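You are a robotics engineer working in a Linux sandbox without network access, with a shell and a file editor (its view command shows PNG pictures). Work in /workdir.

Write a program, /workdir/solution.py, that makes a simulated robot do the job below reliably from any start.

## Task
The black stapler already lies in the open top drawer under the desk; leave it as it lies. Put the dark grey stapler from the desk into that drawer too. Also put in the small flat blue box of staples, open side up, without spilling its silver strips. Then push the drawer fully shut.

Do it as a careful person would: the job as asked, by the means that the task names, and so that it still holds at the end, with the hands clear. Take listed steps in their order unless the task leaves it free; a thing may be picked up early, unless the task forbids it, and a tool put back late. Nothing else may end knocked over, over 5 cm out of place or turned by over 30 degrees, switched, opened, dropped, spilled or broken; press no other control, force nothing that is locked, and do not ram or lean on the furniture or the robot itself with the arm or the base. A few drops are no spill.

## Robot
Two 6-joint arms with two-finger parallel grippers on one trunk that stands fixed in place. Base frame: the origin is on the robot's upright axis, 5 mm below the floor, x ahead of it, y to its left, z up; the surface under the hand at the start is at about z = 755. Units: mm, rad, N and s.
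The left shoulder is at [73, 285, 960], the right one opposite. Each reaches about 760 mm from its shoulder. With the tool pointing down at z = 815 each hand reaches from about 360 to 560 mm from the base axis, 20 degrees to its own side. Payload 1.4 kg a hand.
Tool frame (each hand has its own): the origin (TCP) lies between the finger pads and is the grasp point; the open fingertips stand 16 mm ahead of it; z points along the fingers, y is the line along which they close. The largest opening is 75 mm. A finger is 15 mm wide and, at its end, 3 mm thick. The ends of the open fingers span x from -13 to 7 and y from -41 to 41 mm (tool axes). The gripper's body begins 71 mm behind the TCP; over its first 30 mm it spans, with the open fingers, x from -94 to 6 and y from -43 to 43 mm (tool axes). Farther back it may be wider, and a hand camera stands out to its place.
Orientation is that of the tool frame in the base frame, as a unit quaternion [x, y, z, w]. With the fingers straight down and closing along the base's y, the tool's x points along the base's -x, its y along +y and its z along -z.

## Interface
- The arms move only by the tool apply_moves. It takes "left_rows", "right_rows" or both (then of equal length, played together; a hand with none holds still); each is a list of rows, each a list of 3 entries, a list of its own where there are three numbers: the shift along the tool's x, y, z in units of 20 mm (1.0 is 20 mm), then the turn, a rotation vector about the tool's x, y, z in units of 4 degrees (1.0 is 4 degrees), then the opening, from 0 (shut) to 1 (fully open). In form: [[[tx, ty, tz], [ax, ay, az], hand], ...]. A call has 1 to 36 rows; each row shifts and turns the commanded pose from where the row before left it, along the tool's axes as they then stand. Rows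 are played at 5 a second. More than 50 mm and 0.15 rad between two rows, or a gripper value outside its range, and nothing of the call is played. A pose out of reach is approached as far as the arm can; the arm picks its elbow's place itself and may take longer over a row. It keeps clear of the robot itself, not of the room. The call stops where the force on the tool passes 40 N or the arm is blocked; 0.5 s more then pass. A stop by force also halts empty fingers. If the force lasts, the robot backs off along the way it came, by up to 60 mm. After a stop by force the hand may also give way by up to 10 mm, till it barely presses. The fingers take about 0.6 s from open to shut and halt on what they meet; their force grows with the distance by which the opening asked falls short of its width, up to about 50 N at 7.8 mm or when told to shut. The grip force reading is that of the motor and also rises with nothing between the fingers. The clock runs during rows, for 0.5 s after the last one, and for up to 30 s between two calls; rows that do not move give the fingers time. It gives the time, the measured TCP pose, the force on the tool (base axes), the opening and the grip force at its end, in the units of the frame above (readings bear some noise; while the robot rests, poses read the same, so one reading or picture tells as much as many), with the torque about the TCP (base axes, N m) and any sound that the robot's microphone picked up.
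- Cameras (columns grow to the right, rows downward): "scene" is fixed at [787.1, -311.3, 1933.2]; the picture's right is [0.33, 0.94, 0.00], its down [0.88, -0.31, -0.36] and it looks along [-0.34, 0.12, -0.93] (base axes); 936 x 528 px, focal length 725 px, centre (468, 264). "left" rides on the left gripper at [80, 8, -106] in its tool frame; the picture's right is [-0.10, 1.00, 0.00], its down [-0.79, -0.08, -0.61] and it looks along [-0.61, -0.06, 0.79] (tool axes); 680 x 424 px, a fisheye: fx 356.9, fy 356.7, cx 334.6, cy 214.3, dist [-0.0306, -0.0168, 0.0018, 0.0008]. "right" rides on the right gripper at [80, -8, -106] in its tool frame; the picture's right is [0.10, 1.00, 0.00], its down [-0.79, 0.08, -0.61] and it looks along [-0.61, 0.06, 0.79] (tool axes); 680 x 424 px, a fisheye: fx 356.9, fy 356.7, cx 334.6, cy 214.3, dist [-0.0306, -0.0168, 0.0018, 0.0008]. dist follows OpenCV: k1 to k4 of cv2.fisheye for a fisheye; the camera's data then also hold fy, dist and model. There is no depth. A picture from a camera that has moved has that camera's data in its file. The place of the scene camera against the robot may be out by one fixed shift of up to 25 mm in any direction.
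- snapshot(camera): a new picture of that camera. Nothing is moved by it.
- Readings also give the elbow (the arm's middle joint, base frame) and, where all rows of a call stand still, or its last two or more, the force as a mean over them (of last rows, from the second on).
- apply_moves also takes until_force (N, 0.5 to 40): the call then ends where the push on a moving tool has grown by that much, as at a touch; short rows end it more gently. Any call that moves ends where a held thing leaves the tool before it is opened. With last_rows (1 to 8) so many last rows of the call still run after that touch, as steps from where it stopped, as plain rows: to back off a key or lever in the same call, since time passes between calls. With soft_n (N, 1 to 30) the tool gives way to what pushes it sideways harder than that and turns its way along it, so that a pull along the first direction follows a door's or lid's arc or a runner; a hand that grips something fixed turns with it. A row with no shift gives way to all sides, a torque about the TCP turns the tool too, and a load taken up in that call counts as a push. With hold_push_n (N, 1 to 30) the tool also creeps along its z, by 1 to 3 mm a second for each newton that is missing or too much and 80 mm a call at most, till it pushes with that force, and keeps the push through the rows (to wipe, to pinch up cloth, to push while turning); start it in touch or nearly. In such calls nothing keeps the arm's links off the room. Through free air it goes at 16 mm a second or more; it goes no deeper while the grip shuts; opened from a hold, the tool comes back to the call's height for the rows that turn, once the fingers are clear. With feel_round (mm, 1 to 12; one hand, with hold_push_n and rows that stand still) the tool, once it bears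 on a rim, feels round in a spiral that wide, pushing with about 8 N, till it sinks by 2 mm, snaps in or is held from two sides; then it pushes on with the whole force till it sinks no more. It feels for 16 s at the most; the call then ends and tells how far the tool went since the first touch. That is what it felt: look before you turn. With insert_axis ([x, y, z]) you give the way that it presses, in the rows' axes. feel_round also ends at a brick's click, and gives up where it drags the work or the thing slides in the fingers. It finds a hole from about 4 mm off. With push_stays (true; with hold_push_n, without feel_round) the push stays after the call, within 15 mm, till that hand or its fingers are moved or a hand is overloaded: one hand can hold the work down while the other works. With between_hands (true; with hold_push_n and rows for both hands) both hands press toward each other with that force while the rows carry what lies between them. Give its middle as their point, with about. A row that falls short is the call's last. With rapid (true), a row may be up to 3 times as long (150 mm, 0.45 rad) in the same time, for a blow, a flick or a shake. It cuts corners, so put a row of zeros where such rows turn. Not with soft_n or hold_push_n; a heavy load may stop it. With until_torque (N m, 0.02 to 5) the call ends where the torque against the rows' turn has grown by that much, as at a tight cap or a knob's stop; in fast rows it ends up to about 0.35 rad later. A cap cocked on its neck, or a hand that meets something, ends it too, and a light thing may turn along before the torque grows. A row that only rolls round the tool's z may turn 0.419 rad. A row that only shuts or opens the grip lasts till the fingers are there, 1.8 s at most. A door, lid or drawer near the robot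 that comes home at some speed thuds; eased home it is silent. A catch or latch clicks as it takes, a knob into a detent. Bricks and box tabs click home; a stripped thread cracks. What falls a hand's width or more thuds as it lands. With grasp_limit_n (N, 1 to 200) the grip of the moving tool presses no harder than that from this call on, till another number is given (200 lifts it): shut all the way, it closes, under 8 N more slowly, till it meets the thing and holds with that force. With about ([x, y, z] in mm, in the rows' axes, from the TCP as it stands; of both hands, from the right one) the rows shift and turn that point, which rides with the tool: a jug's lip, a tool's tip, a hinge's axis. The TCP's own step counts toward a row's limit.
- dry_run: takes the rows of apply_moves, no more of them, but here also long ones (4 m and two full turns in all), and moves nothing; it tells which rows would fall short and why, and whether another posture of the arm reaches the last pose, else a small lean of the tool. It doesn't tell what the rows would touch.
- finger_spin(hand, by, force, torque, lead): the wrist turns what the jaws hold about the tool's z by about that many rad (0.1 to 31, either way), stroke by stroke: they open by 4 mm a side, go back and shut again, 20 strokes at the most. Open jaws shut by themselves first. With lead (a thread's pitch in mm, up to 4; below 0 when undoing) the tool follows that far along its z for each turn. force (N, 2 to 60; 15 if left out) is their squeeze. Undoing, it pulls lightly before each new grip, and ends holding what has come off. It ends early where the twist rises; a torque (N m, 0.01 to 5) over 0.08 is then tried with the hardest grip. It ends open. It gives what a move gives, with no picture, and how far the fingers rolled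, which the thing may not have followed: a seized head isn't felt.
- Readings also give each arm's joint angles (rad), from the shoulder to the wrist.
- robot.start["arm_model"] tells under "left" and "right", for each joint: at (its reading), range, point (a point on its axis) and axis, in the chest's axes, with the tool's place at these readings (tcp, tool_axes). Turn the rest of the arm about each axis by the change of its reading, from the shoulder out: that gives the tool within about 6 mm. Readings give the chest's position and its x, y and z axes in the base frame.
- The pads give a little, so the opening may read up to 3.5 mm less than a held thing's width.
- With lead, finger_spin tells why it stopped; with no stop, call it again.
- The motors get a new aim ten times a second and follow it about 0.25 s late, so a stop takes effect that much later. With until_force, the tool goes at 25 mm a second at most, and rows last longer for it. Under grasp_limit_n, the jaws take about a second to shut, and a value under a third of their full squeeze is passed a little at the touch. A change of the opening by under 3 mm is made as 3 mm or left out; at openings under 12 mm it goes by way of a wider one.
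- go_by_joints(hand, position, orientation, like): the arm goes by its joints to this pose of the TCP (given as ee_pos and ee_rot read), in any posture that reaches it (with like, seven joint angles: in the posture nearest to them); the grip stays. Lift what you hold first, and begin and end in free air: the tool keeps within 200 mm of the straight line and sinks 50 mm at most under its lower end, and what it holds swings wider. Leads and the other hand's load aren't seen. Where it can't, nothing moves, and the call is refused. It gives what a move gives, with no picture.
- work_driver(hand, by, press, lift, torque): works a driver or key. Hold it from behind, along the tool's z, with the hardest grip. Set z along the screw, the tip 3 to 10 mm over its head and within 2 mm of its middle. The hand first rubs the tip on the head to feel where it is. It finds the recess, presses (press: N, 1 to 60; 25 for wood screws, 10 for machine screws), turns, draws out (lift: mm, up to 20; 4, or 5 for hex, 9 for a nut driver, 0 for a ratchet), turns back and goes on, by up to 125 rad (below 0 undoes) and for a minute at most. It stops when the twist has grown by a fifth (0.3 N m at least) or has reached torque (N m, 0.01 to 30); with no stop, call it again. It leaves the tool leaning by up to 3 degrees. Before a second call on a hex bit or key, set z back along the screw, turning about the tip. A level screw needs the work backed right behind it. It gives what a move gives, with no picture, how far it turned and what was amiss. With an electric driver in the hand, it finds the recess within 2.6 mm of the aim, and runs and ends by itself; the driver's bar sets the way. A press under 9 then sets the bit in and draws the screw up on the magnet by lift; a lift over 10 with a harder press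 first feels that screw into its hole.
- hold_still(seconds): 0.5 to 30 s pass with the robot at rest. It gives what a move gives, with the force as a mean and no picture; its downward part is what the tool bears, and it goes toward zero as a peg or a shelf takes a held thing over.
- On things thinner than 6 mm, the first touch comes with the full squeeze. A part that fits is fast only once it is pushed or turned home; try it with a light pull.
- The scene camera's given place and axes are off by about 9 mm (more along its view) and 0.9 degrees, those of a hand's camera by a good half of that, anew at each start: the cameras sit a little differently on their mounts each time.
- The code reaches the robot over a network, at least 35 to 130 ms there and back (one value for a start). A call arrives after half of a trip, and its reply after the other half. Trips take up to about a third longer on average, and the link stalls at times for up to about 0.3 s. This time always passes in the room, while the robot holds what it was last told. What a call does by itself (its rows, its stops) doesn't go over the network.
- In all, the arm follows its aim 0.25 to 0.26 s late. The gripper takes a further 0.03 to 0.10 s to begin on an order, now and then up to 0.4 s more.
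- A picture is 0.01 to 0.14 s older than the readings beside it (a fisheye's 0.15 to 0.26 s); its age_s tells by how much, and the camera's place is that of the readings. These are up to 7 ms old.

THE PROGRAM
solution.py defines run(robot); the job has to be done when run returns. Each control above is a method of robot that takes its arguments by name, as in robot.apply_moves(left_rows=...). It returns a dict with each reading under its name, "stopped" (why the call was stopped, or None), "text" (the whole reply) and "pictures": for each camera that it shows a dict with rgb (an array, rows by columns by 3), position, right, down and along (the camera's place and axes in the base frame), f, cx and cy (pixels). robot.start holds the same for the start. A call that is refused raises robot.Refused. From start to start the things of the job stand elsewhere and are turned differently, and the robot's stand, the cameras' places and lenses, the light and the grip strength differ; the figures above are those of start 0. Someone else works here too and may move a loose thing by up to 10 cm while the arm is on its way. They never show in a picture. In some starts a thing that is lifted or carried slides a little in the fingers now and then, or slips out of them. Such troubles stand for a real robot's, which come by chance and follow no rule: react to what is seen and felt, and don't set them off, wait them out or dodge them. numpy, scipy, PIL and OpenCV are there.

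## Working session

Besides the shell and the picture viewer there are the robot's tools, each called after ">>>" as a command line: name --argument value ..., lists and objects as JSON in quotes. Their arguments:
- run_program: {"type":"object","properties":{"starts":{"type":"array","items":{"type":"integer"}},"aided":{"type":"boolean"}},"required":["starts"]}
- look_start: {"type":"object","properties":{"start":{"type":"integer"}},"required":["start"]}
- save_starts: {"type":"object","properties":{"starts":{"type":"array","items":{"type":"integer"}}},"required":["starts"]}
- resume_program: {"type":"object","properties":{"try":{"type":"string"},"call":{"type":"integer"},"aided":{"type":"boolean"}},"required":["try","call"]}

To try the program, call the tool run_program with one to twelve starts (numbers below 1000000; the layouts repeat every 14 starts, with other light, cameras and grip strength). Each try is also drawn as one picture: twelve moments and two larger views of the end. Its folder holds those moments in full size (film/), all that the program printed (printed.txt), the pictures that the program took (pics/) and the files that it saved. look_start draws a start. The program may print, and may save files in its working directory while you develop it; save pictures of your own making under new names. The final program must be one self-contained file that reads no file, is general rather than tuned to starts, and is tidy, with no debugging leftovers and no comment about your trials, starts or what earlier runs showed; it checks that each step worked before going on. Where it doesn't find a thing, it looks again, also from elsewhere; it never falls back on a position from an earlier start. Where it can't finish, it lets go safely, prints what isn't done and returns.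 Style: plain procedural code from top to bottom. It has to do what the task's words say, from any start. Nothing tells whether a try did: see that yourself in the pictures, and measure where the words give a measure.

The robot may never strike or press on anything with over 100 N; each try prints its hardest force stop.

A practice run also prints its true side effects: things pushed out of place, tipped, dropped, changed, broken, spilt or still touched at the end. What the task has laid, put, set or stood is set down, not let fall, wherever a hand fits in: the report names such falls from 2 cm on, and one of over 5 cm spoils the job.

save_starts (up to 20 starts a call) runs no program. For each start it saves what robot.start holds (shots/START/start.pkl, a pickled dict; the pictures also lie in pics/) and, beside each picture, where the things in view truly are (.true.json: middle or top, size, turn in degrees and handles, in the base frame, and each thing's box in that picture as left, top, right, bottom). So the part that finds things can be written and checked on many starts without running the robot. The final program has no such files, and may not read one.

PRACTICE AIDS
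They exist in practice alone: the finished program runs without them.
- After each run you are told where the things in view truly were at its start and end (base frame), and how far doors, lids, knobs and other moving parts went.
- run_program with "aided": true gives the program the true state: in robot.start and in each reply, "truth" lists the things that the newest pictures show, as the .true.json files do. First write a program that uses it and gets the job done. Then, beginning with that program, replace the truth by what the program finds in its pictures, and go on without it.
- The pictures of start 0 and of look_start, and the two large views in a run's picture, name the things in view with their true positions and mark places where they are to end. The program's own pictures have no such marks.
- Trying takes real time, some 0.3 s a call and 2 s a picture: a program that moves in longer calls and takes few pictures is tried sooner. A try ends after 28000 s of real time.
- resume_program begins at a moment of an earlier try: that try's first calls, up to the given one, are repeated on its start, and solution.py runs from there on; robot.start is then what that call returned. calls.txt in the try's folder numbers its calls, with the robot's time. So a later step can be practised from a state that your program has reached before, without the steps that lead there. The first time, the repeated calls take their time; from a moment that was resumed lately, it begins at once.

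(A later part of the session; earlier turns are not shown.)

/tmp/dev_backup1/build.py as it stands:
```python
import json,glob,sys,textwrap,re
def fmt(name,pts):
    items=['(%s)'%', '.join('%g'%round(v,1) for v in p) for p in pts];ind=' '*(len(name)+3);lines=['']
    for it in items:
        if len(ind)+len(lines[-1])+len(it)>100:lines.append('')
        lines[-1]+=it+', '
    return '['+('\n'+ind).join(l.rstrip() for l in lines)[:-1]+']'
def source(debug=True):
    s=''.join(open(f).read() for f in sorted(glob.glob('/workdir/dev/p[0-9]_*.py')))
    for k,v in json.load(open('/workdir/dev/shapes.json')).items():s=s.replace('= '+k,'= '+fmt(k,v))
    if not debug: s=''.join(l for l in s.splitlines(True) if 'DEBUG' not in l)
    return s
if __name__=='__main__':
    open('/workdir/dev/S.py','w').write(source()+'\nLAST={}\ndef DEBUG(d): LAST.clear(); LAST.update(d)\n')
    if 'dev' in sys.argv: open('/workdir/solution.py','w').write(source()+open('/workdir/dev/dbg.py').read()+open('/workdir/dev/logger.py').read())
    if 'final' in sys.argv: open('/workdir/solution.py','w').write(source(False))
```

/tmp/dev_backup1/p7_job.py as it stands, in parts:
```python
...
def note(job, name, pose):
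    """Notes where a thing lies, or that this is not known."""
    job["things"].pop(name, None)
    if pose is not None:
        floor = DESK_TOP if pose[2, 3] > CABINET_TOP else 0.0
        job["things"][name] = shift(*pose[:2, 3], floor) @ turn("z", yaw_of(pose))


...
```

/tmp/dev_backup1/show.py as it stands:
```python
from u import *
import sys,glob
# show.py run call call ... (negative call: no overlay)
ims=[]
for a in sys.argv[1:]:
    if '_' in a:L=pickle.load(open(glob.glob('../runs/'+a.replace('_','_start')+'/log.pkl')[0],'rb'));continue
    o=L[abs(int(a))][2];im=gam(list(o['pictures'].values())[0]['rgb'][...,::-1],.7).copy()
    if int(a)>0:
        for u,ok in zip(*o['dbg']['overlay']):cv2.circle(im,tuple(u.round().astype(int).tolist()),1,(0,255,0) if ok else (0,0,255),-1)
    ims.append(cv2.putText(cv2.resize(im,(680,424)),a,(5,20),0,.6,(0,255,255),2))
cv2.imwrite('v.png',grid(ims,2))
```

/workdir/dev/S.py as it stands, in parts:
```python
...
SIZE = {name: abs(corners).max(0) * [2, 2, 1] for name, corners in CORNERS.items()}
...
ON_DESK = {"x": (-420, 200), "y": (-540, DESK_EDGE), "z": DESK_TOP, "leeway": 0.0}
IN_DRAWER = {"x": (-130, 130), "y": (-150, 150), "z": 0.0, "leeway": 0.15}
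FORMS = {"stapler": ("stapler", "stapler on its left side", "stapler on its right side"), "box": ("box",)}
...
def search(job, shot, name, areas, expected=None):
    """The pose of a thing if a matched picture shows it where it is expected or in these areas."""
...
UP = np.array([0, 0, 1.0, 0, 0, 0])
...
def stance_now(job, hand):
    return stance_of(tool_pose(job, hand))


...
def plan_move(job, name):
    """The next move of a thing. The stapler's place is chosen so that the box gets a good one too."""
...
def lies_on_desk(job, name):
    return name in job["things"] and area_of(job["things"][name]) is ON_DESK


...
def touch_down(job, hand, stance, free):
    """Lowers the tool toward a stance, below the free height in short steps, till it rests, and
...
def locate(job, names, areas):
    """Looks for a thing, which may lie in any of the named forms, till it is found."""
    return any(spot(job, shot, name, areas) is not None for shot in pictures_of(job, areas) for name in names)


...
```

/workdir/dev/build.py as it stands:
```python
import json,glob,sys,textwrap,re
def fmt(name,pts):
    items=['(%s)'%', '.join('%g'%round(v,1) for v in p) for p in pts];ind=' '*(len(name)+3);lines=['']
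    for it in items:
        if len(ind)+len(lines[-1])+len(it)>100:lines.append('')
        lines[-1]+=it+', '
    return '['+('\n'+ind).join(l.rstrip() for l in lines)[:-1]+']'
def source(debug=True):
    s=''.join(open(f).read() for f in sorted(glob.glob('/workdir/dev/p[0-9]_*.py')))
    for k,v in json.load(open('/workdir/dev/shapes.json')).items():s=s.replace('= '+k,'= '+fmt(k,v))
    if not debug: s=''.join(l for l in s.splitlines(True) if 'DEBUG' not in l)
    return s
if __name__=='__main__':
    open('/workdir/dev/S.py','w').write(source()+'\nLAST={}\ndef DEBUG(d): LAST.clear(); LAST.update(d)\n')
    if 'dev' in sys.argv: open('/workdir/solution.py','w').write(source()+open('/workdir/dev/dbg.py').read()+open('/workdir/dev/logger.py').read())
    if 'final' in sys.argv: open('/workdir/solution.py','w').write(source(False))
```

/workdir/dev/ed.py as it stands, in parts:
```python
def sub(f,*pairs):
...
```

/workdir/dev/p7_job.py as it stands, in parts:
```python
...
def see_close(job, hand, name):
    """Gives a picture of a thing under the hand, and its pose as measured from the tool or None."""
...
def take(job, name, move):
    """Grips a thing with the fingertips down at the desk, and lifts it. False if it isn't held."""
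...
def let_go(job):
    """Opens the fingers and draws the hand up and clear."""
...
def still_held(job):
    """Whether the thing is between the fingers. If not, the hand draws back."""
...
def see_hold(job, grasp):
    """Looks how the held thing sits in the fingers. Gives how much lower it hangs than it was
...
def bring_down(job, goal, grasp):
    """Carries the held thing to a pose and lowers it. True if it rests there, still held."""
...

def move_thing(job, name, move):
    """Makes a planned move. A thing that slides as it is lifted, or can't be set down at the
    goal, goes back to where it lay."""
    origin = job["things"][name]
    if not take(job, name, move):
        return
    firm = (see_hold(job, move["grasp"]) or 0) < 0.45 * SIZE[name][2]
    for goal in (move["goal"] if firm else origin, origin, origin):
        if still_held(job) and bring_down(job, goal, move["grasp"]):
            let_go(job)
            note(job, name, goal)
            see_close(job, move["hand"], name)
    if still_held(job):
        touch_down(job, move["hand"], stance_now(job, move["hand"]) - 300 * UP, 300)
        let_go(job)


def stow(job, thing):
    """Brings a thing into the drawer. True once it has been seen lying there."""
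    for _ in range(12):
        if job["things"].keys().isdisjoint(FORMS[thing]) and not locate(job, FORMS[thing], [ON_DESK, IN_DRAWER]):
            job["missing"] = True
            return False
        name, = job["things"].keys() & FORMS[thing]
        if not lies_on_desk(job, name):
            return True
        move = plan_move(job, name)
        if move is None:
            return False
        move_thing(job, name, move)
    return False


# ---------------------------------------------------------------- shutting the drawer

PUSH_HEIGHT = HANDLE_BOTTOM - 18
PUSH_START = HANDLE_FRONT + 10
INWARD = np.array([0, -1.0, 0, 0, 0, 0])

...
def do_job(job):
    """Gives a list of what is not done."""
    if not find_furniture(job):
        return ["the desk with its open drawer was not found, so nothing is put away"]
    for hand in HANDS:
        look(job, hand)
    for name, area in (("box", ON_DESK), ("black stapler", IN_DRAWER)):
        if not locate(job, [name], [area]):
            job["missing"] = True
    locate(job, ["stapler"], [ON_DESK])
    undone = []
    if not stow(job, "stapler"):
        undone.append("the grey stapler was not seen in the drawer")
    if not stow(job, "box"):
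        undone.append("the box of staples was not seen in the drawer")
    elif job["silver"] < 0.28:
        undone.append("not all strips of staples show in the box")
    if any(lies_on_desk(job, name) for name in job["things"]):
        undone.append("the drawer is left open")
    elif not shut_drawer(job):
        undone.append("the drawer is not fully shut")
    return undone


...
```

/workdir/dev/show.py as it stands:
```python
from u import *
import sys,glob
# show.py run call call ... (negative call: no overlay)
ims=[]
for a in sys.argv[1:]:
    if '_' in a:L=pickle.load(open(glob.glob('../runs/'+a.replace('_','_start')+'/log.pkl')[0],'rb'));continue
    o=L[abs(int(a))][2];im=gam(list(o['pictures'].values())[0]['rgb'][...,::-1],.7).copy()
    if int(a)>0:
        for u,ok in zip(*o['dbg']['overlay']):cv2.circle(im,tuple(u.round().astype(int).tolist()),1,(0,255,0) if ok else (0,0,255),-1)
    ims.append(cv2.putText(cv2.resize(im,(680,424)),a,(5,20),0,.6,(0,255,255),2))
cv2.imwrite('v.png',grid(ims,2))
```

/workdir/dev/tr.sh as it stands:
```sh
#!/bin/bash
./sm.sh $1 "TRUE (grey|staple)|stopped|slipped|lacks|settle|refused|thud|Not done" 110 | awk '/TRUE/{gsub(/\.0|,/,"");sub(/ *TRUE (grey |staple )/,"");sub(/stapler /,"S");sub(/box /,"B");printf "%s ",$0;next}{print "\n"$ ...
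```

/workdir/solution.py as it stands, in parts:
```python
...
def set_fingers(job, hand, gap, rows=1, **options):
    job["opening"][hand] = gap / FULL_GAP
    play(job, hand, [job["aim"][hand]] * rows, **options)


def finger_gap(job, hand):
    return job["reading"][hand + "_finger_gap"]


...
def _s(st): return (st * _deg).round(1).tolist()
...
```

View /workdir/dev/v.png

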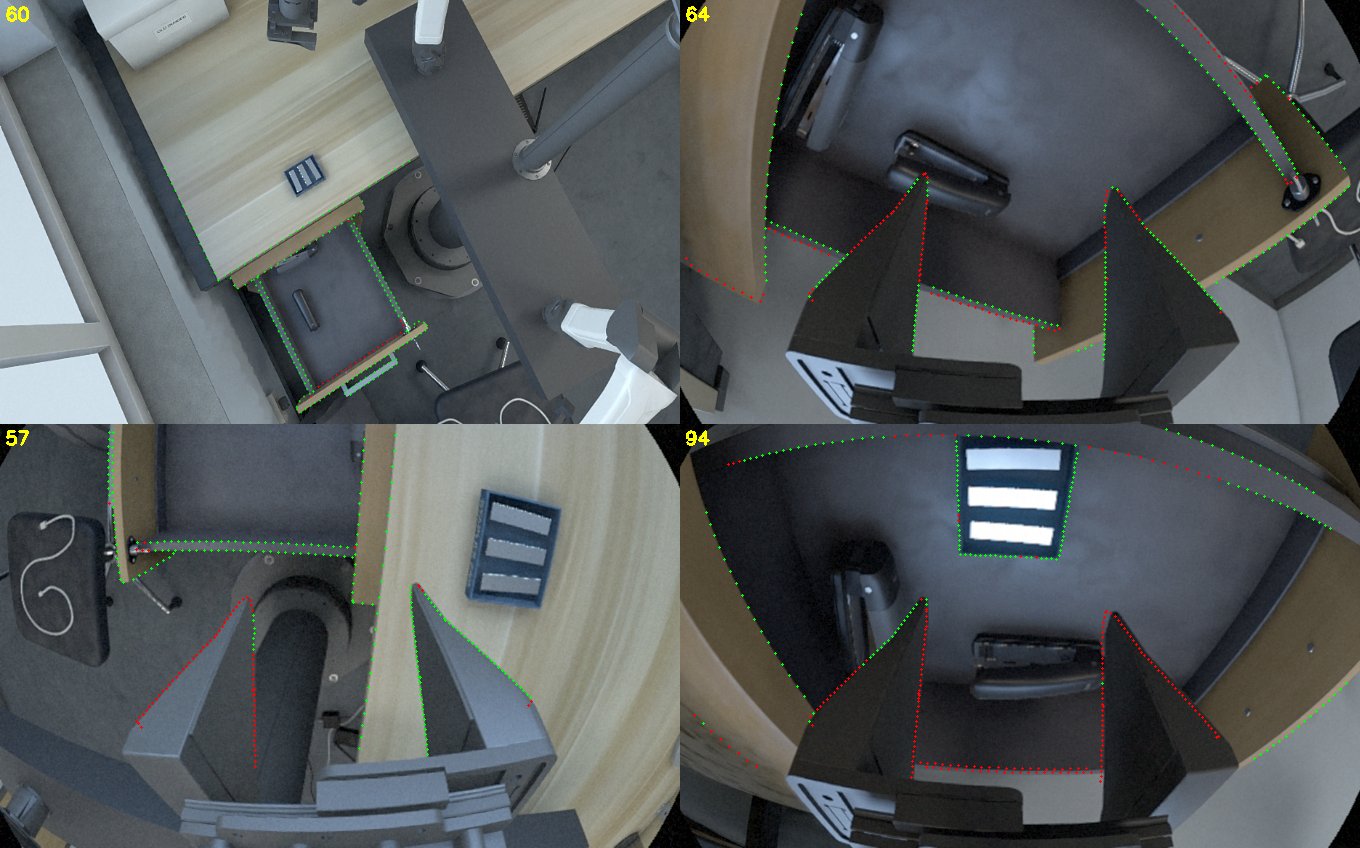

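```bash
cd /workdir/dev && python3 - <<'E'
from ed import sub
sub('p7_job.py',
('def move_thing(job, name, move):','# ---------------------------------------------------------------- shutting'),
'''def move_thing(job, name, move):
    """Makes a planned move. A thing that slides as it is lifted, or can't be set down at the
    goal, goes back to where it lay. True if the hand has set it down."""
    origin = job["things"][name]
    if not take(job, name, move):
        return False
    firm = (see_hold(job, move["grasp"]) or 0) < 0.45 * SIZE[name][2]
    for goal in (move["goal"] if firm else origin, origin, origin):
        if still_held(job) and bring_down(job, goal, move["grasp"]):
            let_go(job)
            note(job, name, goal)
            see_close(job, move["hand"], name)
            return True
    if still_held(job):
        touch_down(job, move["hand"], stance_now(job, move["hand"]) - 300 * UP, 300)
        let_go(job)
    return False


def stow(job, thing):
    """Lays a thing into the drawer, taking it up again wherever it may fall. Gives what is amiss,
    or None once it has been set down and seen there."""
    laid = False
    for _ in range(12):
        if job["things"].keys().isdisjoint(FORMS[thing]) and not locate(job, FORMS[thing], [ON_DESK, IN_DRAWER]):
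            job["missing"] = True
            return f"the {thing} was not found"
        name, = job["things"].keys() & FORMS[thing]
        if laid and not lies_on_desk(job, name):
            return None
        move = plan_move(job, name)
        if move is None:
            break
        laid = move_thing(job, name, move)
    return f"the {thing} could not be taken and laid into the drawer"


''',
'''    undone = []
    if not stow(job, "stapler"):
        undone.append("the grey stapler was not seen in the drawer")
    if not stow(job, "box"):
        undone.append("the box of staples was not seen in the drawer")
    elif job["silver"] < 0.28:
''','''    undone = [amiss for amiss in (stow(job, "stapler"), stow(job, "box")) if amiss]
    if "box" in job["things"] and job["silver"] < 0.28:
''')
E
cat ed.py; grep -n "shutting" p7_job.py
```

```text
def sub(f,*pairs):
    s=open(f).read()
    for a,b in zip(pairs[::2],pairs[1::2]):
        if isinstance(a,tuple):
            i=s.index(a[0]);j=s.index(a[1],i) if a[1] else len(s);s=s[:i]+b+s[j:]
        else:
            assert s.count(a)==1,(f,a,s.count(a));s=s.replace(a,b)
    open(f,'w').write(s)
167:# ---------------------------------------------------------------- shutting the drawer
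```

```bash
cd /workdir/dev && cat > drop.py <<'E'


# ---- development only: lets the held thing fall once during its carry into the drawer
_play, _dropped = play, []
def play(job, hand, poses, **options):
    held, caller = job["held"], _sys._getframe(1)
    if not (held and held["name"] == _DROP[0] and not _dropped and caller.f_code.co_name == "travel" and caller.f_locals["stance"][2] < 250):
        return _play(job, hand, poses, **options)
    _dropped.append(1)
    share = np.random.default_rng(int(job["robot"].start["pictures"]["scene"]["rgb"].sum())).uniform(*_DROP[1:])
    n = max(1, int(share * len(poses)))
    _play(job, hand, poses[:n], **options)
    print("DROP at", _s(stance_now(job, hand)))
    set_fingers(job, hand, min(finger_gap(job, hand) + 6, 75), rows=3)
    set_fingers(job, hand, 0, rows=3)
    return False
E
python3 - <<'E'
from ed import sub
sub('build.py',"open('/workdir/dev/logger.py').read())","open('/workdir/dev/logger.py').read()+(open('/workdir/dev/drop.py').read()+'_DROP=%r\\n'%((sys.argv[2],float(sys.argv[3]),float(sys.argv[4])),) if len(sys.argv)>2 else ''))")
sub('tr.sh','stopped|slipped|','DROP|stopped|not between|')
E
python3 build.py dev stapler 0.6 1.0; tail -3 ../solution.py
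```

```text
    set_fingers(job, hand, 0, rows=3)
    return False
_DROP=('stapler', 0.6, 1.0)
```

>>> run_program --starts '[112,113,114]' --aided true

```text
start 112: the program ran to its end; ended at 436 s after 178 calls; force stops 0; side effects: grey stapler was dropped, not set down; grey stapler was let fall 20 cm into its place; picture: runs/013_start112/film.png
truly, at the start (base frame, mm): grey stapler middle [236.0, -370.0, 775.0], turned 89.0 degrees; top desk drawer top [525.0, -103.0, 479.0], turned 175.0 degrees; staple box middle [415.0, -361.0, 766.0], turned 175.0 degrees; top drawer middle [527.0, -90.0, 506.0], slid to 341.0 (shut 0.0, open 350.0); grey stapler lever middle [228.0, -370.0, 803.0], turned to -0.0 degrees (shut 0.0, open 10.0); grey stapler magazine middle [240.0, -370.0, 791.0], turned to 0.0 degrees (shut 0.0, open 6.0); grey stapler tray middle [225.0, -370.0, 786.0], slid to 0.2 (shut 0.0, open 82.0); grey stapler release button middle [306.0, -371.0, 774.0], slid to -0.0 (shut 0.0, open 3.0); staple strip middle [389.0, -361.0, 766.0], turned 178.0 degrees; staple strip middle [415.0, -362.0, 766.0], turned 175.0 degrees; staple strip middle [441.0, -363.0, 766.0], turned 172.0 degrees; drawer key middle [388.0, 91.0, 588.0], turned to 0.0 degrees (shut 0.0, open 90.0)
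truly, at the end (base frame, mm): top drawer middle [498.0, -430.0, 506.0], slid to -0.0 (shut 0.0, open 350.0); drawer key middle [359.0, -248.0, 588.0], turned to 0.0 degrees (shut 0.0, open 90.0)
truly, parts that move: top drawer slides from 0 (shut) to 350 (open) mm: 341 at the start, -0 to 350 on the way, -0 at the end; grey stapler lever turns from 0 (shut) to 10 (open) degrees: -0 at the start, -0 to -0 on the way, -0 at the end; grey stapler magazine turns from 0 (shut) to 6 (open) degrees: 0 at the start, 0 to 0 on the way, 0 at the end; grey stapler tray slides from 0 (shut) to 82 (open) mm: 0.2 at the start, 0 to 0.2 on the way, 0 at the end; grey stapler release button slides from 0 (shut) to 3 (open) mm: -0 at the start, -0 to -0 on the way, -0 at the end; drawer key turns from 0 (shut) to 90 (open) degrees: 0 at the start, 0 to 0 on the way, 0 at the end; black stapler lever turns from 0 (shut) to 12 (open) degrees: -0 at the start, -0 to -0 on the way, -0 at the end; middle drawer slides from 0 (shut) to 350 (open) mm: 0 at the start, 0 to 0 on the way, 0 at the end
Not done: the stapler could not be taken and laid into the drawer. | cpu 229 s

start 113: the program ran to its end; ended at 270 s after 135 calls; force stops 0; side effects: none; picture: runs/013_start113/film.png
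truly, at the start (base frame, mm): grey stapler middle [278.0, -373.0, 762.0], turned 93.0 degrees; top desk drawer top [518.0, -62.0, 466.0], turned 176.0 degrees; staple box middle [411.0, -320.0, 753.0], turned 176.0 degrees; top drawer middle [520.0, -48.0, 492.0], slid to 341.0 (shut 0.0, open 350.0); grey stapler lever middle [271.0, -373.0, 790.0], turned to -0.0 degrees (shut 0.0, open 10.0); grey stapler magazine middle [282.0, -372.0, 777.0], turned to 0.0 degrees (shut 0.0, open 6.0); grey stapler tray middle [267.0, -373.0, 773.0], slid to 0.2 (shut 0.0, open 82.0); staple strip middle [385.0, -320.0, 753.0], turned 179.0 degrees; staple strip middle [411.0, -321.0, 753.0], turned 176.0 degrees; staple strip middle [437.0, -322.0, 753.0], turned 173.0 degrees; drawer key middle [379.0, 132.0, 575.0], turned to 0.0 degrees (shut 0.0, open 90.0)
truly, at the end (base frame, mm): top drawer middle [495.0, -388.0, 492.0], slid to -0.0 (shut 0.0, open 350.0); desk lamp middle [63.0, -821.0, 974.0], turned -94.0 degrees; drawer key middle [354.0, -208.0, 575.0], turned to 0.0 degrees (shut 0.0, open 90.0)
truly, parts that move: top drawer slides from 0 (shut) to 350 (open) mm: 341 at the start, -0 to 341 on the way, -0 at the end; grey stapler lever turns from 0 (shut) to 10 (open) degrees: -0 at the start, -0 to -0 on the way, -0 at the end; grey stapler magazine turns from 0 (shut) to 6 (open) degrees: 0 at the start, 0 to 0 on the way, 0 at the end; grey stapler tray slides from 0 (shut) to 82 (open) mm: 0.2 at the start, 0 to 0.2 on the way, 0.1 at the end; drawer key turns from 0 (shut) to 90 (open) degrees: 0 at the start, 0 to 0 on the way, 0 at the end; black stapler lever turns from 0 (shut) to 12 (open) degrees: -0 at the start, -0 to -0 on the way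, -0 at the end; lock bar slides from 0 (shut) to 6 (open) mm: -0 at the start, -0 to -0 on the way, -0 at the end; middle drawer slides from 0 (shut) to 350 (open) mm: 0 at the start, 0 to 0 on the way, 0 at the end
Done: both things are in the drawer and it is shut. | cpu 89 s

start 114: the program ran to its end; ended at 182 s after 103 calls; force stops 0; side effects: grey stapler was dropped, not set down; grey stapler was let fall 17 cm into its place; picture: runs/013_start114/film.png
truly, at the start (base frame, mm): grey stapler middle [297.0, -283.0, 768.0], turned 39.0 degrees; top desk drawer top [489.0, -17.0, 472.0], turned -176.0 degrees; staple box middle [418.0, -288.0, 759.0], turned -176.0 degrees; top drawer middle [489.0, -3.0, 498.0], slid to 341.0 (shut 0.0, open 350.0); grey stapler lever middle [292.0, -277.0, 795.0], turned to -0.0 degrees (shut 0.0, open 10.0); grey stapler tray middle [290.0, -274.0, 778.0], slid to 0.2 (shut 0.0, open 82.0); staple strip middle [392.0, -291.0, 759.0], turned -173.0 degrees; staple strip middle [418.0, -289.0, 759.0], turned -176.0 degrees; staple strip middle [444.0, -286.0, 759.0], turned -179.0 degrees; drawer key middle [325.0, 156.0, 581.0], turned to 0.0 degrees (shut 0.0, open 90.0)
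truly, at the end (base frame, mm): top drawer middle [510.0, -343.0, 498.0], slid to -0.0 (shut 0.0, open 350.0); desk lamp middle [141.0, -831.0, 979.0], turned -86.0 degrees
truly, parts that move: top drawer slides from 0 (shut) to 350 (open) mm: 341 at the start, -0 to 341 on the way, -0 at the end; grey stapler lever turns from 0 (shut) to 10 (open) degrees: -0 at the start, -0 to -0 on the way, -0 at the end; grey stapler tray slides from 0 (shut) to 82 (open) mm: 0.2 at the start, 0 to 0.2 on the way, 0 at the end; drawer key turns from 0 (shut) to 90 (open) degrees: 0 at the start, 0 to 0 on the way, 0 at the end; black stapler lever turns from 0 (shut) to 12 (open) degrees: -0 at the start, -0 to -0 on the way, -0 at the end; black stapler tray slides from 0 (shut) to 82 (open) mm: 0.2 at the start, 0.2 to 0.2 on the way, 0.2 at the end; black stapler magazine turns from 0 (shut) to 8 (open) degrees: 0 at the start, 0 to 0 on the way, 0 at the end; middle drawer slides from 0 (shut) to 350 (open) mm: 0 at the start, 0 to 0 on the way, 0 at the end
Done: both things are in the drawer and it is shut. | cpu 37 s
```

```bash
cd /workdir/dev && for s in 113 114 112; do echo "=== $s"; sed -n '/DROP/,/PLAN box/p' ../runs/013_start$s/out.txt | grep -vE "steer|None $| look " | cut -c1-170 | head -44; done
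```

```text
=== 113
DROP at [-74.4, 16.9, 159.7, -73.5, -5.0, -0.7]
  [call 27] heard thud, click
28 travel right [-73.4, 28.9, 148.8, -75.0, -6.0, 0.0] err [-8.5, -1.2, -13.2, -1.3, -0.3, -0.1] gap 0.0 F [-0.1, -0.2, 0.3]
The stapler is not between the fingers; looking for it.
     TRUE grey stapler [-75.0, 41.0, 13.0, 105.0, 0.0]
     TRUE black stapler [76.0, -19.0, 13.0, -91.0, 0.0]
32  search stapler scene [([-138.0, -384.0, 280.0], '0.50 1.17'), ([-86.0, -242.0, 280.0], '0.44 1.43')]
32  search stapler on its left side scene [([-61.0, -261.0, 280.0], '0.53 1.34'), ([-110.0, 76.0, 0.0], '0.42 0.10')]
32  search stapler on its right side scene [([-92.0, -147.0, 280.0], '0.56 0.89'), ([-65.0, -144.0, 280.0], '0.53 1.13')]
33  search stapler right [([59.0, -12.0, -0.0], '0.30 0.88'), ([-184.0, -120.0, 280.0], '0.28 0.34')]
33  search stapler on its left side right [([-184.0, -128.0, 280.0], '1.00 0.18'), ([-80.0, 42.0, 0.0], '0.27 1.32')]
33  search stapler on its right side right [([-188.0, -129.0, 280.0], '1.00 0.19'), ([-148.0, -131.0, 280.0], '0.47 0.15')]
34  search stapler left [([-76.0, 43.0, -0.0], '0.72 0.91'), ([-93.0, 87.0, -0.0], '0.41 1.06')]
34  spot stapler [-75.8, 43.4, -0.0, 0.0, 0.0, 107.1] 
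34 PLAN stapler False ('right', 67, [-24.0, 0.0, 16.0, -0.0, 30.0, 0.0], [-25.6, 42.3, 16.0, 60.0, 30.0, 0.0])
34 PLAN stapler True ('right', 67, [-24.0, 0.0, 16.0, -0.0, 30.0, 0.0], [-25.6, 42.3, 16.0, 60.0, 30.0, 0.0])
35 travel right [-68.8, 20.4, 129.0, 107.1, 30.0, 0.0] err [-1.3, 1.4, -4.0, -0.0, -0.0, 0.4] gap 65.7 F [-4.4, -1.2, 2.9]
36  search stapler right [([-76.0, 37.0, 0.0], '0.79 0.86')]
36  spot stapler [-76.4, 36.7, 0.0, 0.0, -0.0, 105.2] 
36  search box right [([-89.0, -266.0, 280.0], '0.33 0.00')]
36  spot box None silver 0.45
38  search stapler right [([-76.0, 35.0, 0.0], '0.83 0.99')]
38  spot stapler [-76.3, 35.1, 0.0, 0.0, -0.0, 105.1] 
40  search stapler right [([-77.0, 34.0, 0.0], '0.83 1.00')]
40  spot stapler [-76.6, 33.8, 0.0, 0.0, -0.0, 105.2] 
46 touch_down right [-70.4, 12.0, 16.8, 105.2, 30.3, 0.0] err [0.2, 0.9, 1.7, 0.2, 0.1, 0.3] gap 65.7 F [6.7, 2.4, -2.4]
47 take right [-70.4, 12.0, 16.8, 105.2, 30.3, 0.0] err [-0.4, -1.2, 1.7, -0.2, 0.1, 0.1] gap 39.0 F [-1.2, -0.5, 1.1]
49  search stapler right [([-16.0, -0.0, 28.0], '0.69 1.02'), ([-14.0, -0.0, 27.0], '0.68 1.05')]
49 HOLD stapler ([3.7, -0.1, -0.7, -0.2, -0.7, 1.0], '0.69')
     TRUE grey stapler [-83.0, 35.0, 45.0, 105.0, 2.0]
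  [call 50 stopped] stopped in row 8 (right hand): the held thing left the tool; the commanded pose is now the measured one
50 travel right [-25.6, 42.3, 149.3, 60.0, 30.0, 0.0] err [25.3, -15.1, 20.2, -34.9, 0.6, -1.9] gap 0.0 F [-0.4, -0.2, -0.2]
The stapler is not between the fingers; looking for it.
     TRUE grey stapler [-54.0, 23.0, 13.0, 102.0, 0.0]
54  search stapler scene [([48.0, 25.0, -0.0], '0.53 0.43'), ([67.0, -6.0, -0.0], '0.50 0.91')]
54  search stapler on its left side scene [([-59.0, -261.0, 280.0], '0.50 1.34'), ([-126.0, 108.0, 0.0], '0.41 0.34')]
54  search stapler on its right side scene [([-114.0, -262.0, 280.0], '0.50 1.43'), ([-101.0, -144.0, 280.0], '0.47 0.97')]
55  search stapler right [([-65.0, 144.0, -0.0], '0.13 1.12'), ([-1.0, 139.0, -0.0], '0.11 1.14')]
55  search stapler on its left side right [([-9.0, 148.0, 0.0], '0.30 1.01'), ([10.0, 134.0, 0.0], '0.25 0.99')]
55  search stapler on its right side right [([-73.0, 152.0, 0.0], '0.25 1.01'), ([45.0, 148.0, 0.0], '0.24 0.99')]
56  search stapler left [([-55.0, 26.0, -0.0], '0.78 1.01'), ([63.0, -22.0, 0.0], '0.56 1.07')]
56  spot stapler [-55.0, 25.6, -0.0, 0.0, -0.0, 103.4] 
56 PLAN stapler True ('right', 269, [0.0, -1.3, 20.0, 180.0, 0.0, 8.0], [-57.6, -13.9, 16.0, -75.0, 0.0, 0.0])
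57 travel right [-69.1, 22.2, 131.9, -76.6, 0.0, 8.0] err [1.3, -3.3, -3.4, -0.5, 0.0, -0.5] gap 66.3 F [2.7, 1.7, 0.3]
=== 114
DROP at [-74.9, -60.1, 193.9, -5.1, -0.4, -0.3]
  [call 23] heard thud, click
24 travel right [-70.6, -57.9, 148.8, -0.0, 0.0, 0.0] err [-1.0, -0.5, -47.8, 4.7, -0.2, -0.1] gap 0.0 F [0.8, 0.1, 1.6]
The stapler is not between the fingers; looking for it.
     TRUE grey stapler [-50.0, -71.0, 15.0, 173.0, 0.0]
     TRUE black stapler [72.0, -17.0, 15.0, -90.0, 0.0]
28  search stapler scene [([-48.0, -72.0, -0.0], '0.83 0.87'), ([75.0, -28.0, 0.0], '0.75 1.19')]
28  spot stapler [-48.1, -71.7, -0.0, -0.0, -0.0, 171.0] 
28 PLAN stapler False ('right', 36, [24.0, -0.0, 16.0, 180.0, 0.0, 0.0], [-70.6, -57.9, 16.0, -0.0, 0.0, 0.0])
28 PLAN stapler True ('right', 36, [24.0, -0.0, 16.0, 180.0, 0.0, 0.0], [-70.6, -57.9, 16.0, -0.0, 0.0, 0.0])
29 travel right [-71.8, -67.9, 129.0, -9.0, 0.0, 0.0] err [-0.1, -2.1, -3.6, -0.4, 0.1, -0.3] gap 66.0 F [-2.8, -1.3, 3.5]
30  search stapler right [([-49.0, -71.0, -0.0], '0.85 1.56')]
30  spot stapler [-48.7, -71.2, -0.0, -0.0, 0.0, 172.3] 
30  search box right [([-89.0, -266.0, 280.0], '0.33 0.00')]
30  spot box None silver 0.47
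32  search stapler right [([-49.0, -71.0, -0.0], '0.84 1.54')]
32  spot stapler [-49.0, -70.8, -0.0, -0.0, 0.1, 172.2] 
34  search stapler right [([-49.0, -71.0, -0.0], '0.82 1.46')]
34  spot stapler [-49.2, -70.5, -0.0, 0.0, 0.0, 172.2] 
41 touch_down right [-73.2, -66.7, 15.8, -7.6, 0.0, 0.1] err [-1.9, -1.7, 1.5, -0.3, 0.1, 0.0] gap 66.0 F [6.9, 5.1, -3.8]
42 take right [-73.2, -66.7, 15.8, -7.6, 0.0, 0.1] err [-0.9, 0.0, 1.1, -0.5, -0.0, 0.1] gap 40.6 F [-0.7, -1.0, 1.4]
44 HOLD stapler ([1.6, 1.0, 1.0, 0.5, -1.0, -0.4], '0.86')
     TRUE grey stapler [-58.0, -77.0, 48.0, 172.0, 2.0]
44  way lacks 5 min free 15 (np.int64(6), np.int64(47))
45 travel right [-70.6, -57.9, 148.8, -0.0, 0.0, 0.0] err [1.7, 1.8, -0.2, -0.1, 0.0, 0.2] gap 40.6 F [-4.1, -3.7, 1.4]
46 HOLD stapler ([1.8, 1.0, 1.6, 0.4, -0.4, -0.5], '0.87')
     TRUE grey stapler [-49.0, -63.0, 150.0, 179.0, 0.0]
48 HOLD stapler ([1.6, 0.8, 1.1, 0.7, -1.0, -0.5], '0.84')
     TRUE grey stapler [-50.0, -63.0, 86.0, 179.0, 1.0]
54 touch_down right [-70.6, -57.9, 16.0, -0.0, 0.0, 0.0] err [0.2, 1.3, 1.0, 0.2, 0.0, -0.1] gap 40.6 F [5.0, 3.9, -3.8]
55 HOLD stapler ([2.6, 0.9, 0.9, 1.1, -1.5, -0.3], '0.84')
     TRUE grey stapler [-49.0, -61.0, 16.0, 179.0, 0.0]
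59  search stapler right [([-48.0, -59.0, -0.0], '0.80 1.52')]
59  spot stapler [-48.4, -58.8, -0.0, -0.0, 0.0, 179.5] 
59 PLAN box False ('right', 4, [0.0, 0.0, 16.0, -0.0, 18.0, 0.0], [-46.6, 41.1, 16.0, 75.0, 18.0, 0.0])
=== 112
DROP at [-94.8, -125.6, 324.5, 3.8, -6.5, -0.3]
  [call 23] heard thud, click, thud
24 travel right [-81.6, -68.9, 150.4, -0.0, -6.0, 0.0] err [12.8, 56.1, -174.8, -3.8, 0.5, 0.1] gap 0.9 F [-2.2, -0.6, -0.1]
The stapler is not between the fingers; looking for it.
     TRUE grey stapler [-32.0, 11.0, 20.0, -115.0, 91.0]
28  search stapler scene [([-71.0, -144.0, 280.0], '0.64 0.36'), ([-128.0, -144.0, 280.0], '0.52 0.38')]
28  search stapler on its left side scene [([-284.0, -139.0, 280.0], '0.56 0.42'), ([-417.0, -394.0, 280.0], '0.25 0.94')]
28  search stapler on its right side scene [([-285.0, -139.0, 280.0], '0.66 0.39'), ([-265.0, -143.0, 280.0], '0.65 0.40')]
     TRUE staple box [-87.0, -267.0, 287.0, 180.0, 0.0]
29  search stapler right [([-35.0, 14.0, 0.0], '0.67 1.30'), ([28.0, 44.0, -0.0], '0.41 1.12')]
29  spot stapler [-34.9, 13.9, 0.0, -0.0, -0.0, -154.9] 
29 PLAN stapler False ('right', 51, [24.0, -0.0, 16.0, 180.0, 6.0, 0.0], [-81.6, -46.9, 16.0, -0.0, 6.0, 0.0])
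29 PLAN stapler True ('right', 51, [24.0, -0.0, 16.0, 180.0, 6.0, 0.0], [-81.6, -46.9, 16.0, -0.0, 6.0, 0.0])
30 travel right [-56.6, 3.7, 129.0, 25.1, 6.0, 0.0] err [0.4, 0.8, -6.1, 0.3, -0.3, 0.1] gap 66.0 F [-1.7, -1.5, 2.6]
     TRUE black stapler [74.0, -17.0, 16.0, -91.0, 0.0]
31  search stapler right [([-37.0, 12.0, -0.0], '0.31 1.56')]
31  search stapler right [([-55.0, 9.0, 0.0], '0.46 1.36'), ([13.0, 11.0, -0.0], '0.33 1.19')]
31  search box right [([-88.0, -266.0, 280.0], '0.33 0.00')]
31  spot box None silver 0.50
33  search stapler scene [([-32.0, 16.0, 0.0], '0.61 0.50'), ([-38.0, 13.0, 0.0], '0.54 0.39')]
33  search stapler on its left side scene [([-39.0, 22.0, -0.0], '0.84 0.31'), ([-416.0, -394.0, 280.0], '0.31 0.94')]
33  search stapler on its right side scene [([-12.0, -311.0, 280.0], '0.37 1.25'), ([-75.0, -302.0, 280.0], '0.31 1.36')]
34  search stapler right [([12.0, 11.0, -0.0], '0.32 1.17'), ([58.0, -14.0, -0.0], '0.25 0.95')]
34  search stapler on its left side right [([-81.0, 135.0, 0.0], '0.36 0.73'), ([-20.0, -24.0, -0.0], '0.23 1.47')]
34  search stapler on its right side right [([-28.0, 21.0, -0.0], '0.34 1.67'), ([7.0, 4.0, 0.0], '0.31 1.66')]
35  search stapler left [([61.0, -18.0, -0.0], '0.62 0.97'), ([15.0, 4.0, -0.0], '0.53 0.85')]
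35  search stapler on its left side left [([42.0, 149.0, -0.0], '0.83 0.18'), ([9.0, -4.0, 0.0], '0.59 0.69')]
35  search stapler on its right side left [([-45.0, 29.0, -0.0], '0.59 0.75'), ([46.0, -16.0, -0.0], '0.44 0.76')]
35  spot stapler on its right side [-45.1, 28.7, -0.0, -0.0, -0.0, 45.0] 
35 PLAN stapler on its right side False ('right', 57, [-24.0, 0.0, 16.0, -0.0, 6.0, 0.0], [-81.6, 52.1, 16.0, -0.0, 6.0, 0.0])
35 PLAN stapler on its right side True ('right', 57, [-24.0, 0.0, 16.0, -0.0, 6.0, 0.0], [-81.6, 52.1, 16.0, -0.0, 6.0, 0.0])
36 travel right [-62.1, 11.7, 113.0, 45.0, 6.0, 0.0] err [-0.7, 1.9, -4.8, 0.7, 0.0, 0.5] gap 75.0 F [-5.2, -2.7, 2.8]
37  search stapler on its right side right [([-27.0, 19.0, 0.0], '0.40 1.55')]
37  search stapler on its right side right [([-28.0, -7.0, 0.0], '0.29 1.44'), ([-34.0, 26.0, 0.0], '0.28 1.67')]
37  search box right [([-88.0, -266.0, 280.0], '0.33 0.00')]
37  spot box None silver 0.50
39  search stapler scene [([-30.0, 15.0, 0.0], '0.62 0.85'), ([-94.0, -15.0, 0.0], '0.54 0.58')]
39  spot stapler [-30.4, 14.5, 0.0, 0.0, -0.0, 24.6] 
39 PLAN stapler False ('right', 56, [-24.0, 0.0, 16.0, -0.0, 6.0, 0.0], [-81.6, -46.9, 16.0, -0.0, 6.0, 0.0])
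39 PLAN stapler True ('right', 56, [-24.0, 0.0, 16.0, -0.0, 6.0, 0.0], [-81.6, -46.9, 16.0, -0.0, 6.0, 0.0])
40 travel right [-52.2, 4.5, 129.0, 24.6, 6.0, 0.0] err [-1.6, -1.9, -4.6, -0.5, -0.3, -0.2] gap 66.3 F [-8.4, -4.8, 5.5]
41  search stapler right [([-30.0, 13.0, -0.0], '0.20 1.55')]
41  search stapler right [([61.0, -13.0, -0.0], '0.40 0.99'), ([22.0, 15.0, 0.0], '0.35 1.04')]
41  search box right [([-88.0, -266.0, 280.0], '0.33 0.00')]
```

```bash
cd /workdir/dev && cat > grips.py <<'E'
import glob,re,sys
for f in sorted(glob.glob('/workdir/runs/%s_start*/out.txt'%sys.argv[1])):
    plan=None;row=None;out=[]
    for l in open(f):
        m=re.search(r"PLAN (\w+).*\('(\w+)', (\d+), \[([^\]]*)\]",l)
        if m: plan=(m[1][0],m[2][0],[round(float(v)) for v in m[4].split(',')])
        m=re.search(r" take .* gap ([\d.]+)",l)
        if m: out.append('%s%s o%d y%d t%d l%d g%s'%(plan[0].upper(),plan[1],plan[2][0],abs(plan[2][3]),plan[2][4],plan[2][5],m[1]))
        m=re.search(r"HOLD .*\(\[([^\]]*)\]",l)
        if m and out:
            v=[float(x) for x in m[1].split(',')]
            if v[2]<-3.5: out[-1]+=' s%d'%-v[2]
        if 'left the tool' in l and out: out[-1]+=' LOST'
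        if 'DROP' in l and out: out[-1]+=' (drop)'
    print(f.split('/')[3].replace('start',''),' | '.join(out))
E
python3 grips.py '01[0-3]'; python3 show.py 013_112 -29 -31 -35 -37
```

```text
010_10 Sr o24 y180 t0 l0 g40.5 | Br o0 y180 t12 l0 g64.7
010_11 Sr o24 y180 t0 l0 g40.7 | Br o0 y0 t18 l0 g64.8
010_4 Sl o24 y180 t30 l8 g40.3 | Br o0 y0 t12 l0 g64.8
010_5 Sr o0 y180 t0 l15 g39.8 | Br o0 y0 t12 l0 g65.3
010_6 Sr o0 y180 t0 l0 g39.9 | Sl o0 y0 t-12 l0 g39.9 | Br o-15 y0 t12 l0 g64.7
010_7 Sr o24 y180 t-6 l0 g40.5 | Br o0 y0 t6 l0 g64.7
010_8 Sr o24 y180 t0 l0 g40.7 | Br o0 y0 t12 l0 g65.0
010_9 Sr o0 y180 t0 l0 g39.9 | Br o0 y0 t12 l0 g65.0
011_100 Sr o24 y180 t0 l0 g40.7 | Br o0 y0 t18 l0 g64.8
011_101 Sr o0 y180 t0 l0 g40.0 | Br o0 y0 t12 l0 g64.8
011_102 Sr o0 y0 t0 l0 g40.2 | Sl o0 y180 t-12 l0 g40.0 | Br o-15 y0 t12 l0 g64.6
011_103 Sr o24 y180 t12 l0 g40.5 | Br o0 y0 t0 l0 g64.9 | Bl o0 y180 t-6 l0 g64.9
011_104 Sr o0 y180 t0 l0 g39.9 | Sl o0 y0 t-12 l0 g39.9 | Br o-15 y0 t12 l0 g64.6
011_105 Sr o24 y180 t-12 l0 g40.5 | Br o0 y0 t6 l0 g64.7
011_106 Sr o24 y180 t0 l0 g40.6 LOST | Sr o0 y180 t0 l0 g40.0 | Br o0 y0 t12 l0 g65.0
011_107 Sr o0 y180 t0 l0 g39.9 | Br o0 y0 t12 l0 g64.8
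011_108 Sr o24 y180 t0 l0 g40.6 | Br o0 y0 t12 l0 g64.8
011_109 Sr o24 y180 t0 l0 g40.4 | Br o0 y0 t18 l0 g64.8
011_110 Sr o-24 y0 t12 l0 g39.6 | Br o0 y0 t18 l0 g64.8
011_111 Sr o-24 y180 t6 l0 g39.1 | Br o0 y0 t12 l0 g64.9
012_102 Sr o0 y0 t0 l0 g40.2 | Sl o0 y180 t-12 l0 g39.8 LOST | Br o0 y0 t12 l0 g64.6 s3 s6
012_106 Sr o24 y180 t0 l0 g40.6 | Br o0 y0 t18 l0 g64.6 s3 s5 s5
012_5 Sr o0 y180 t0 l8 g39.8 | Br o0 y0 t12 l0 g64.7
013_112 Sr o24 y180 t-6 l0 g40.6 (drop) | Br o0 y0 t6 l0 g64.8 | Br o-15 y0 t30 l0 g65.1
013_113 Sr o-24 y180 t-6 l0 g39.3 (drop) | Sr o-24 y0 t30 l0 g39.0 LOST | Sr o0 y180 t0 l8 g39.9 | Br o-15 y0 t30 l0 g64.8
013_114 Sr o24 y180 t0 l0 g40.6 (drop) | Sr o24 y180 t0 l0 g40.6 | Br o0 y0 t18 l0 g64.7
```

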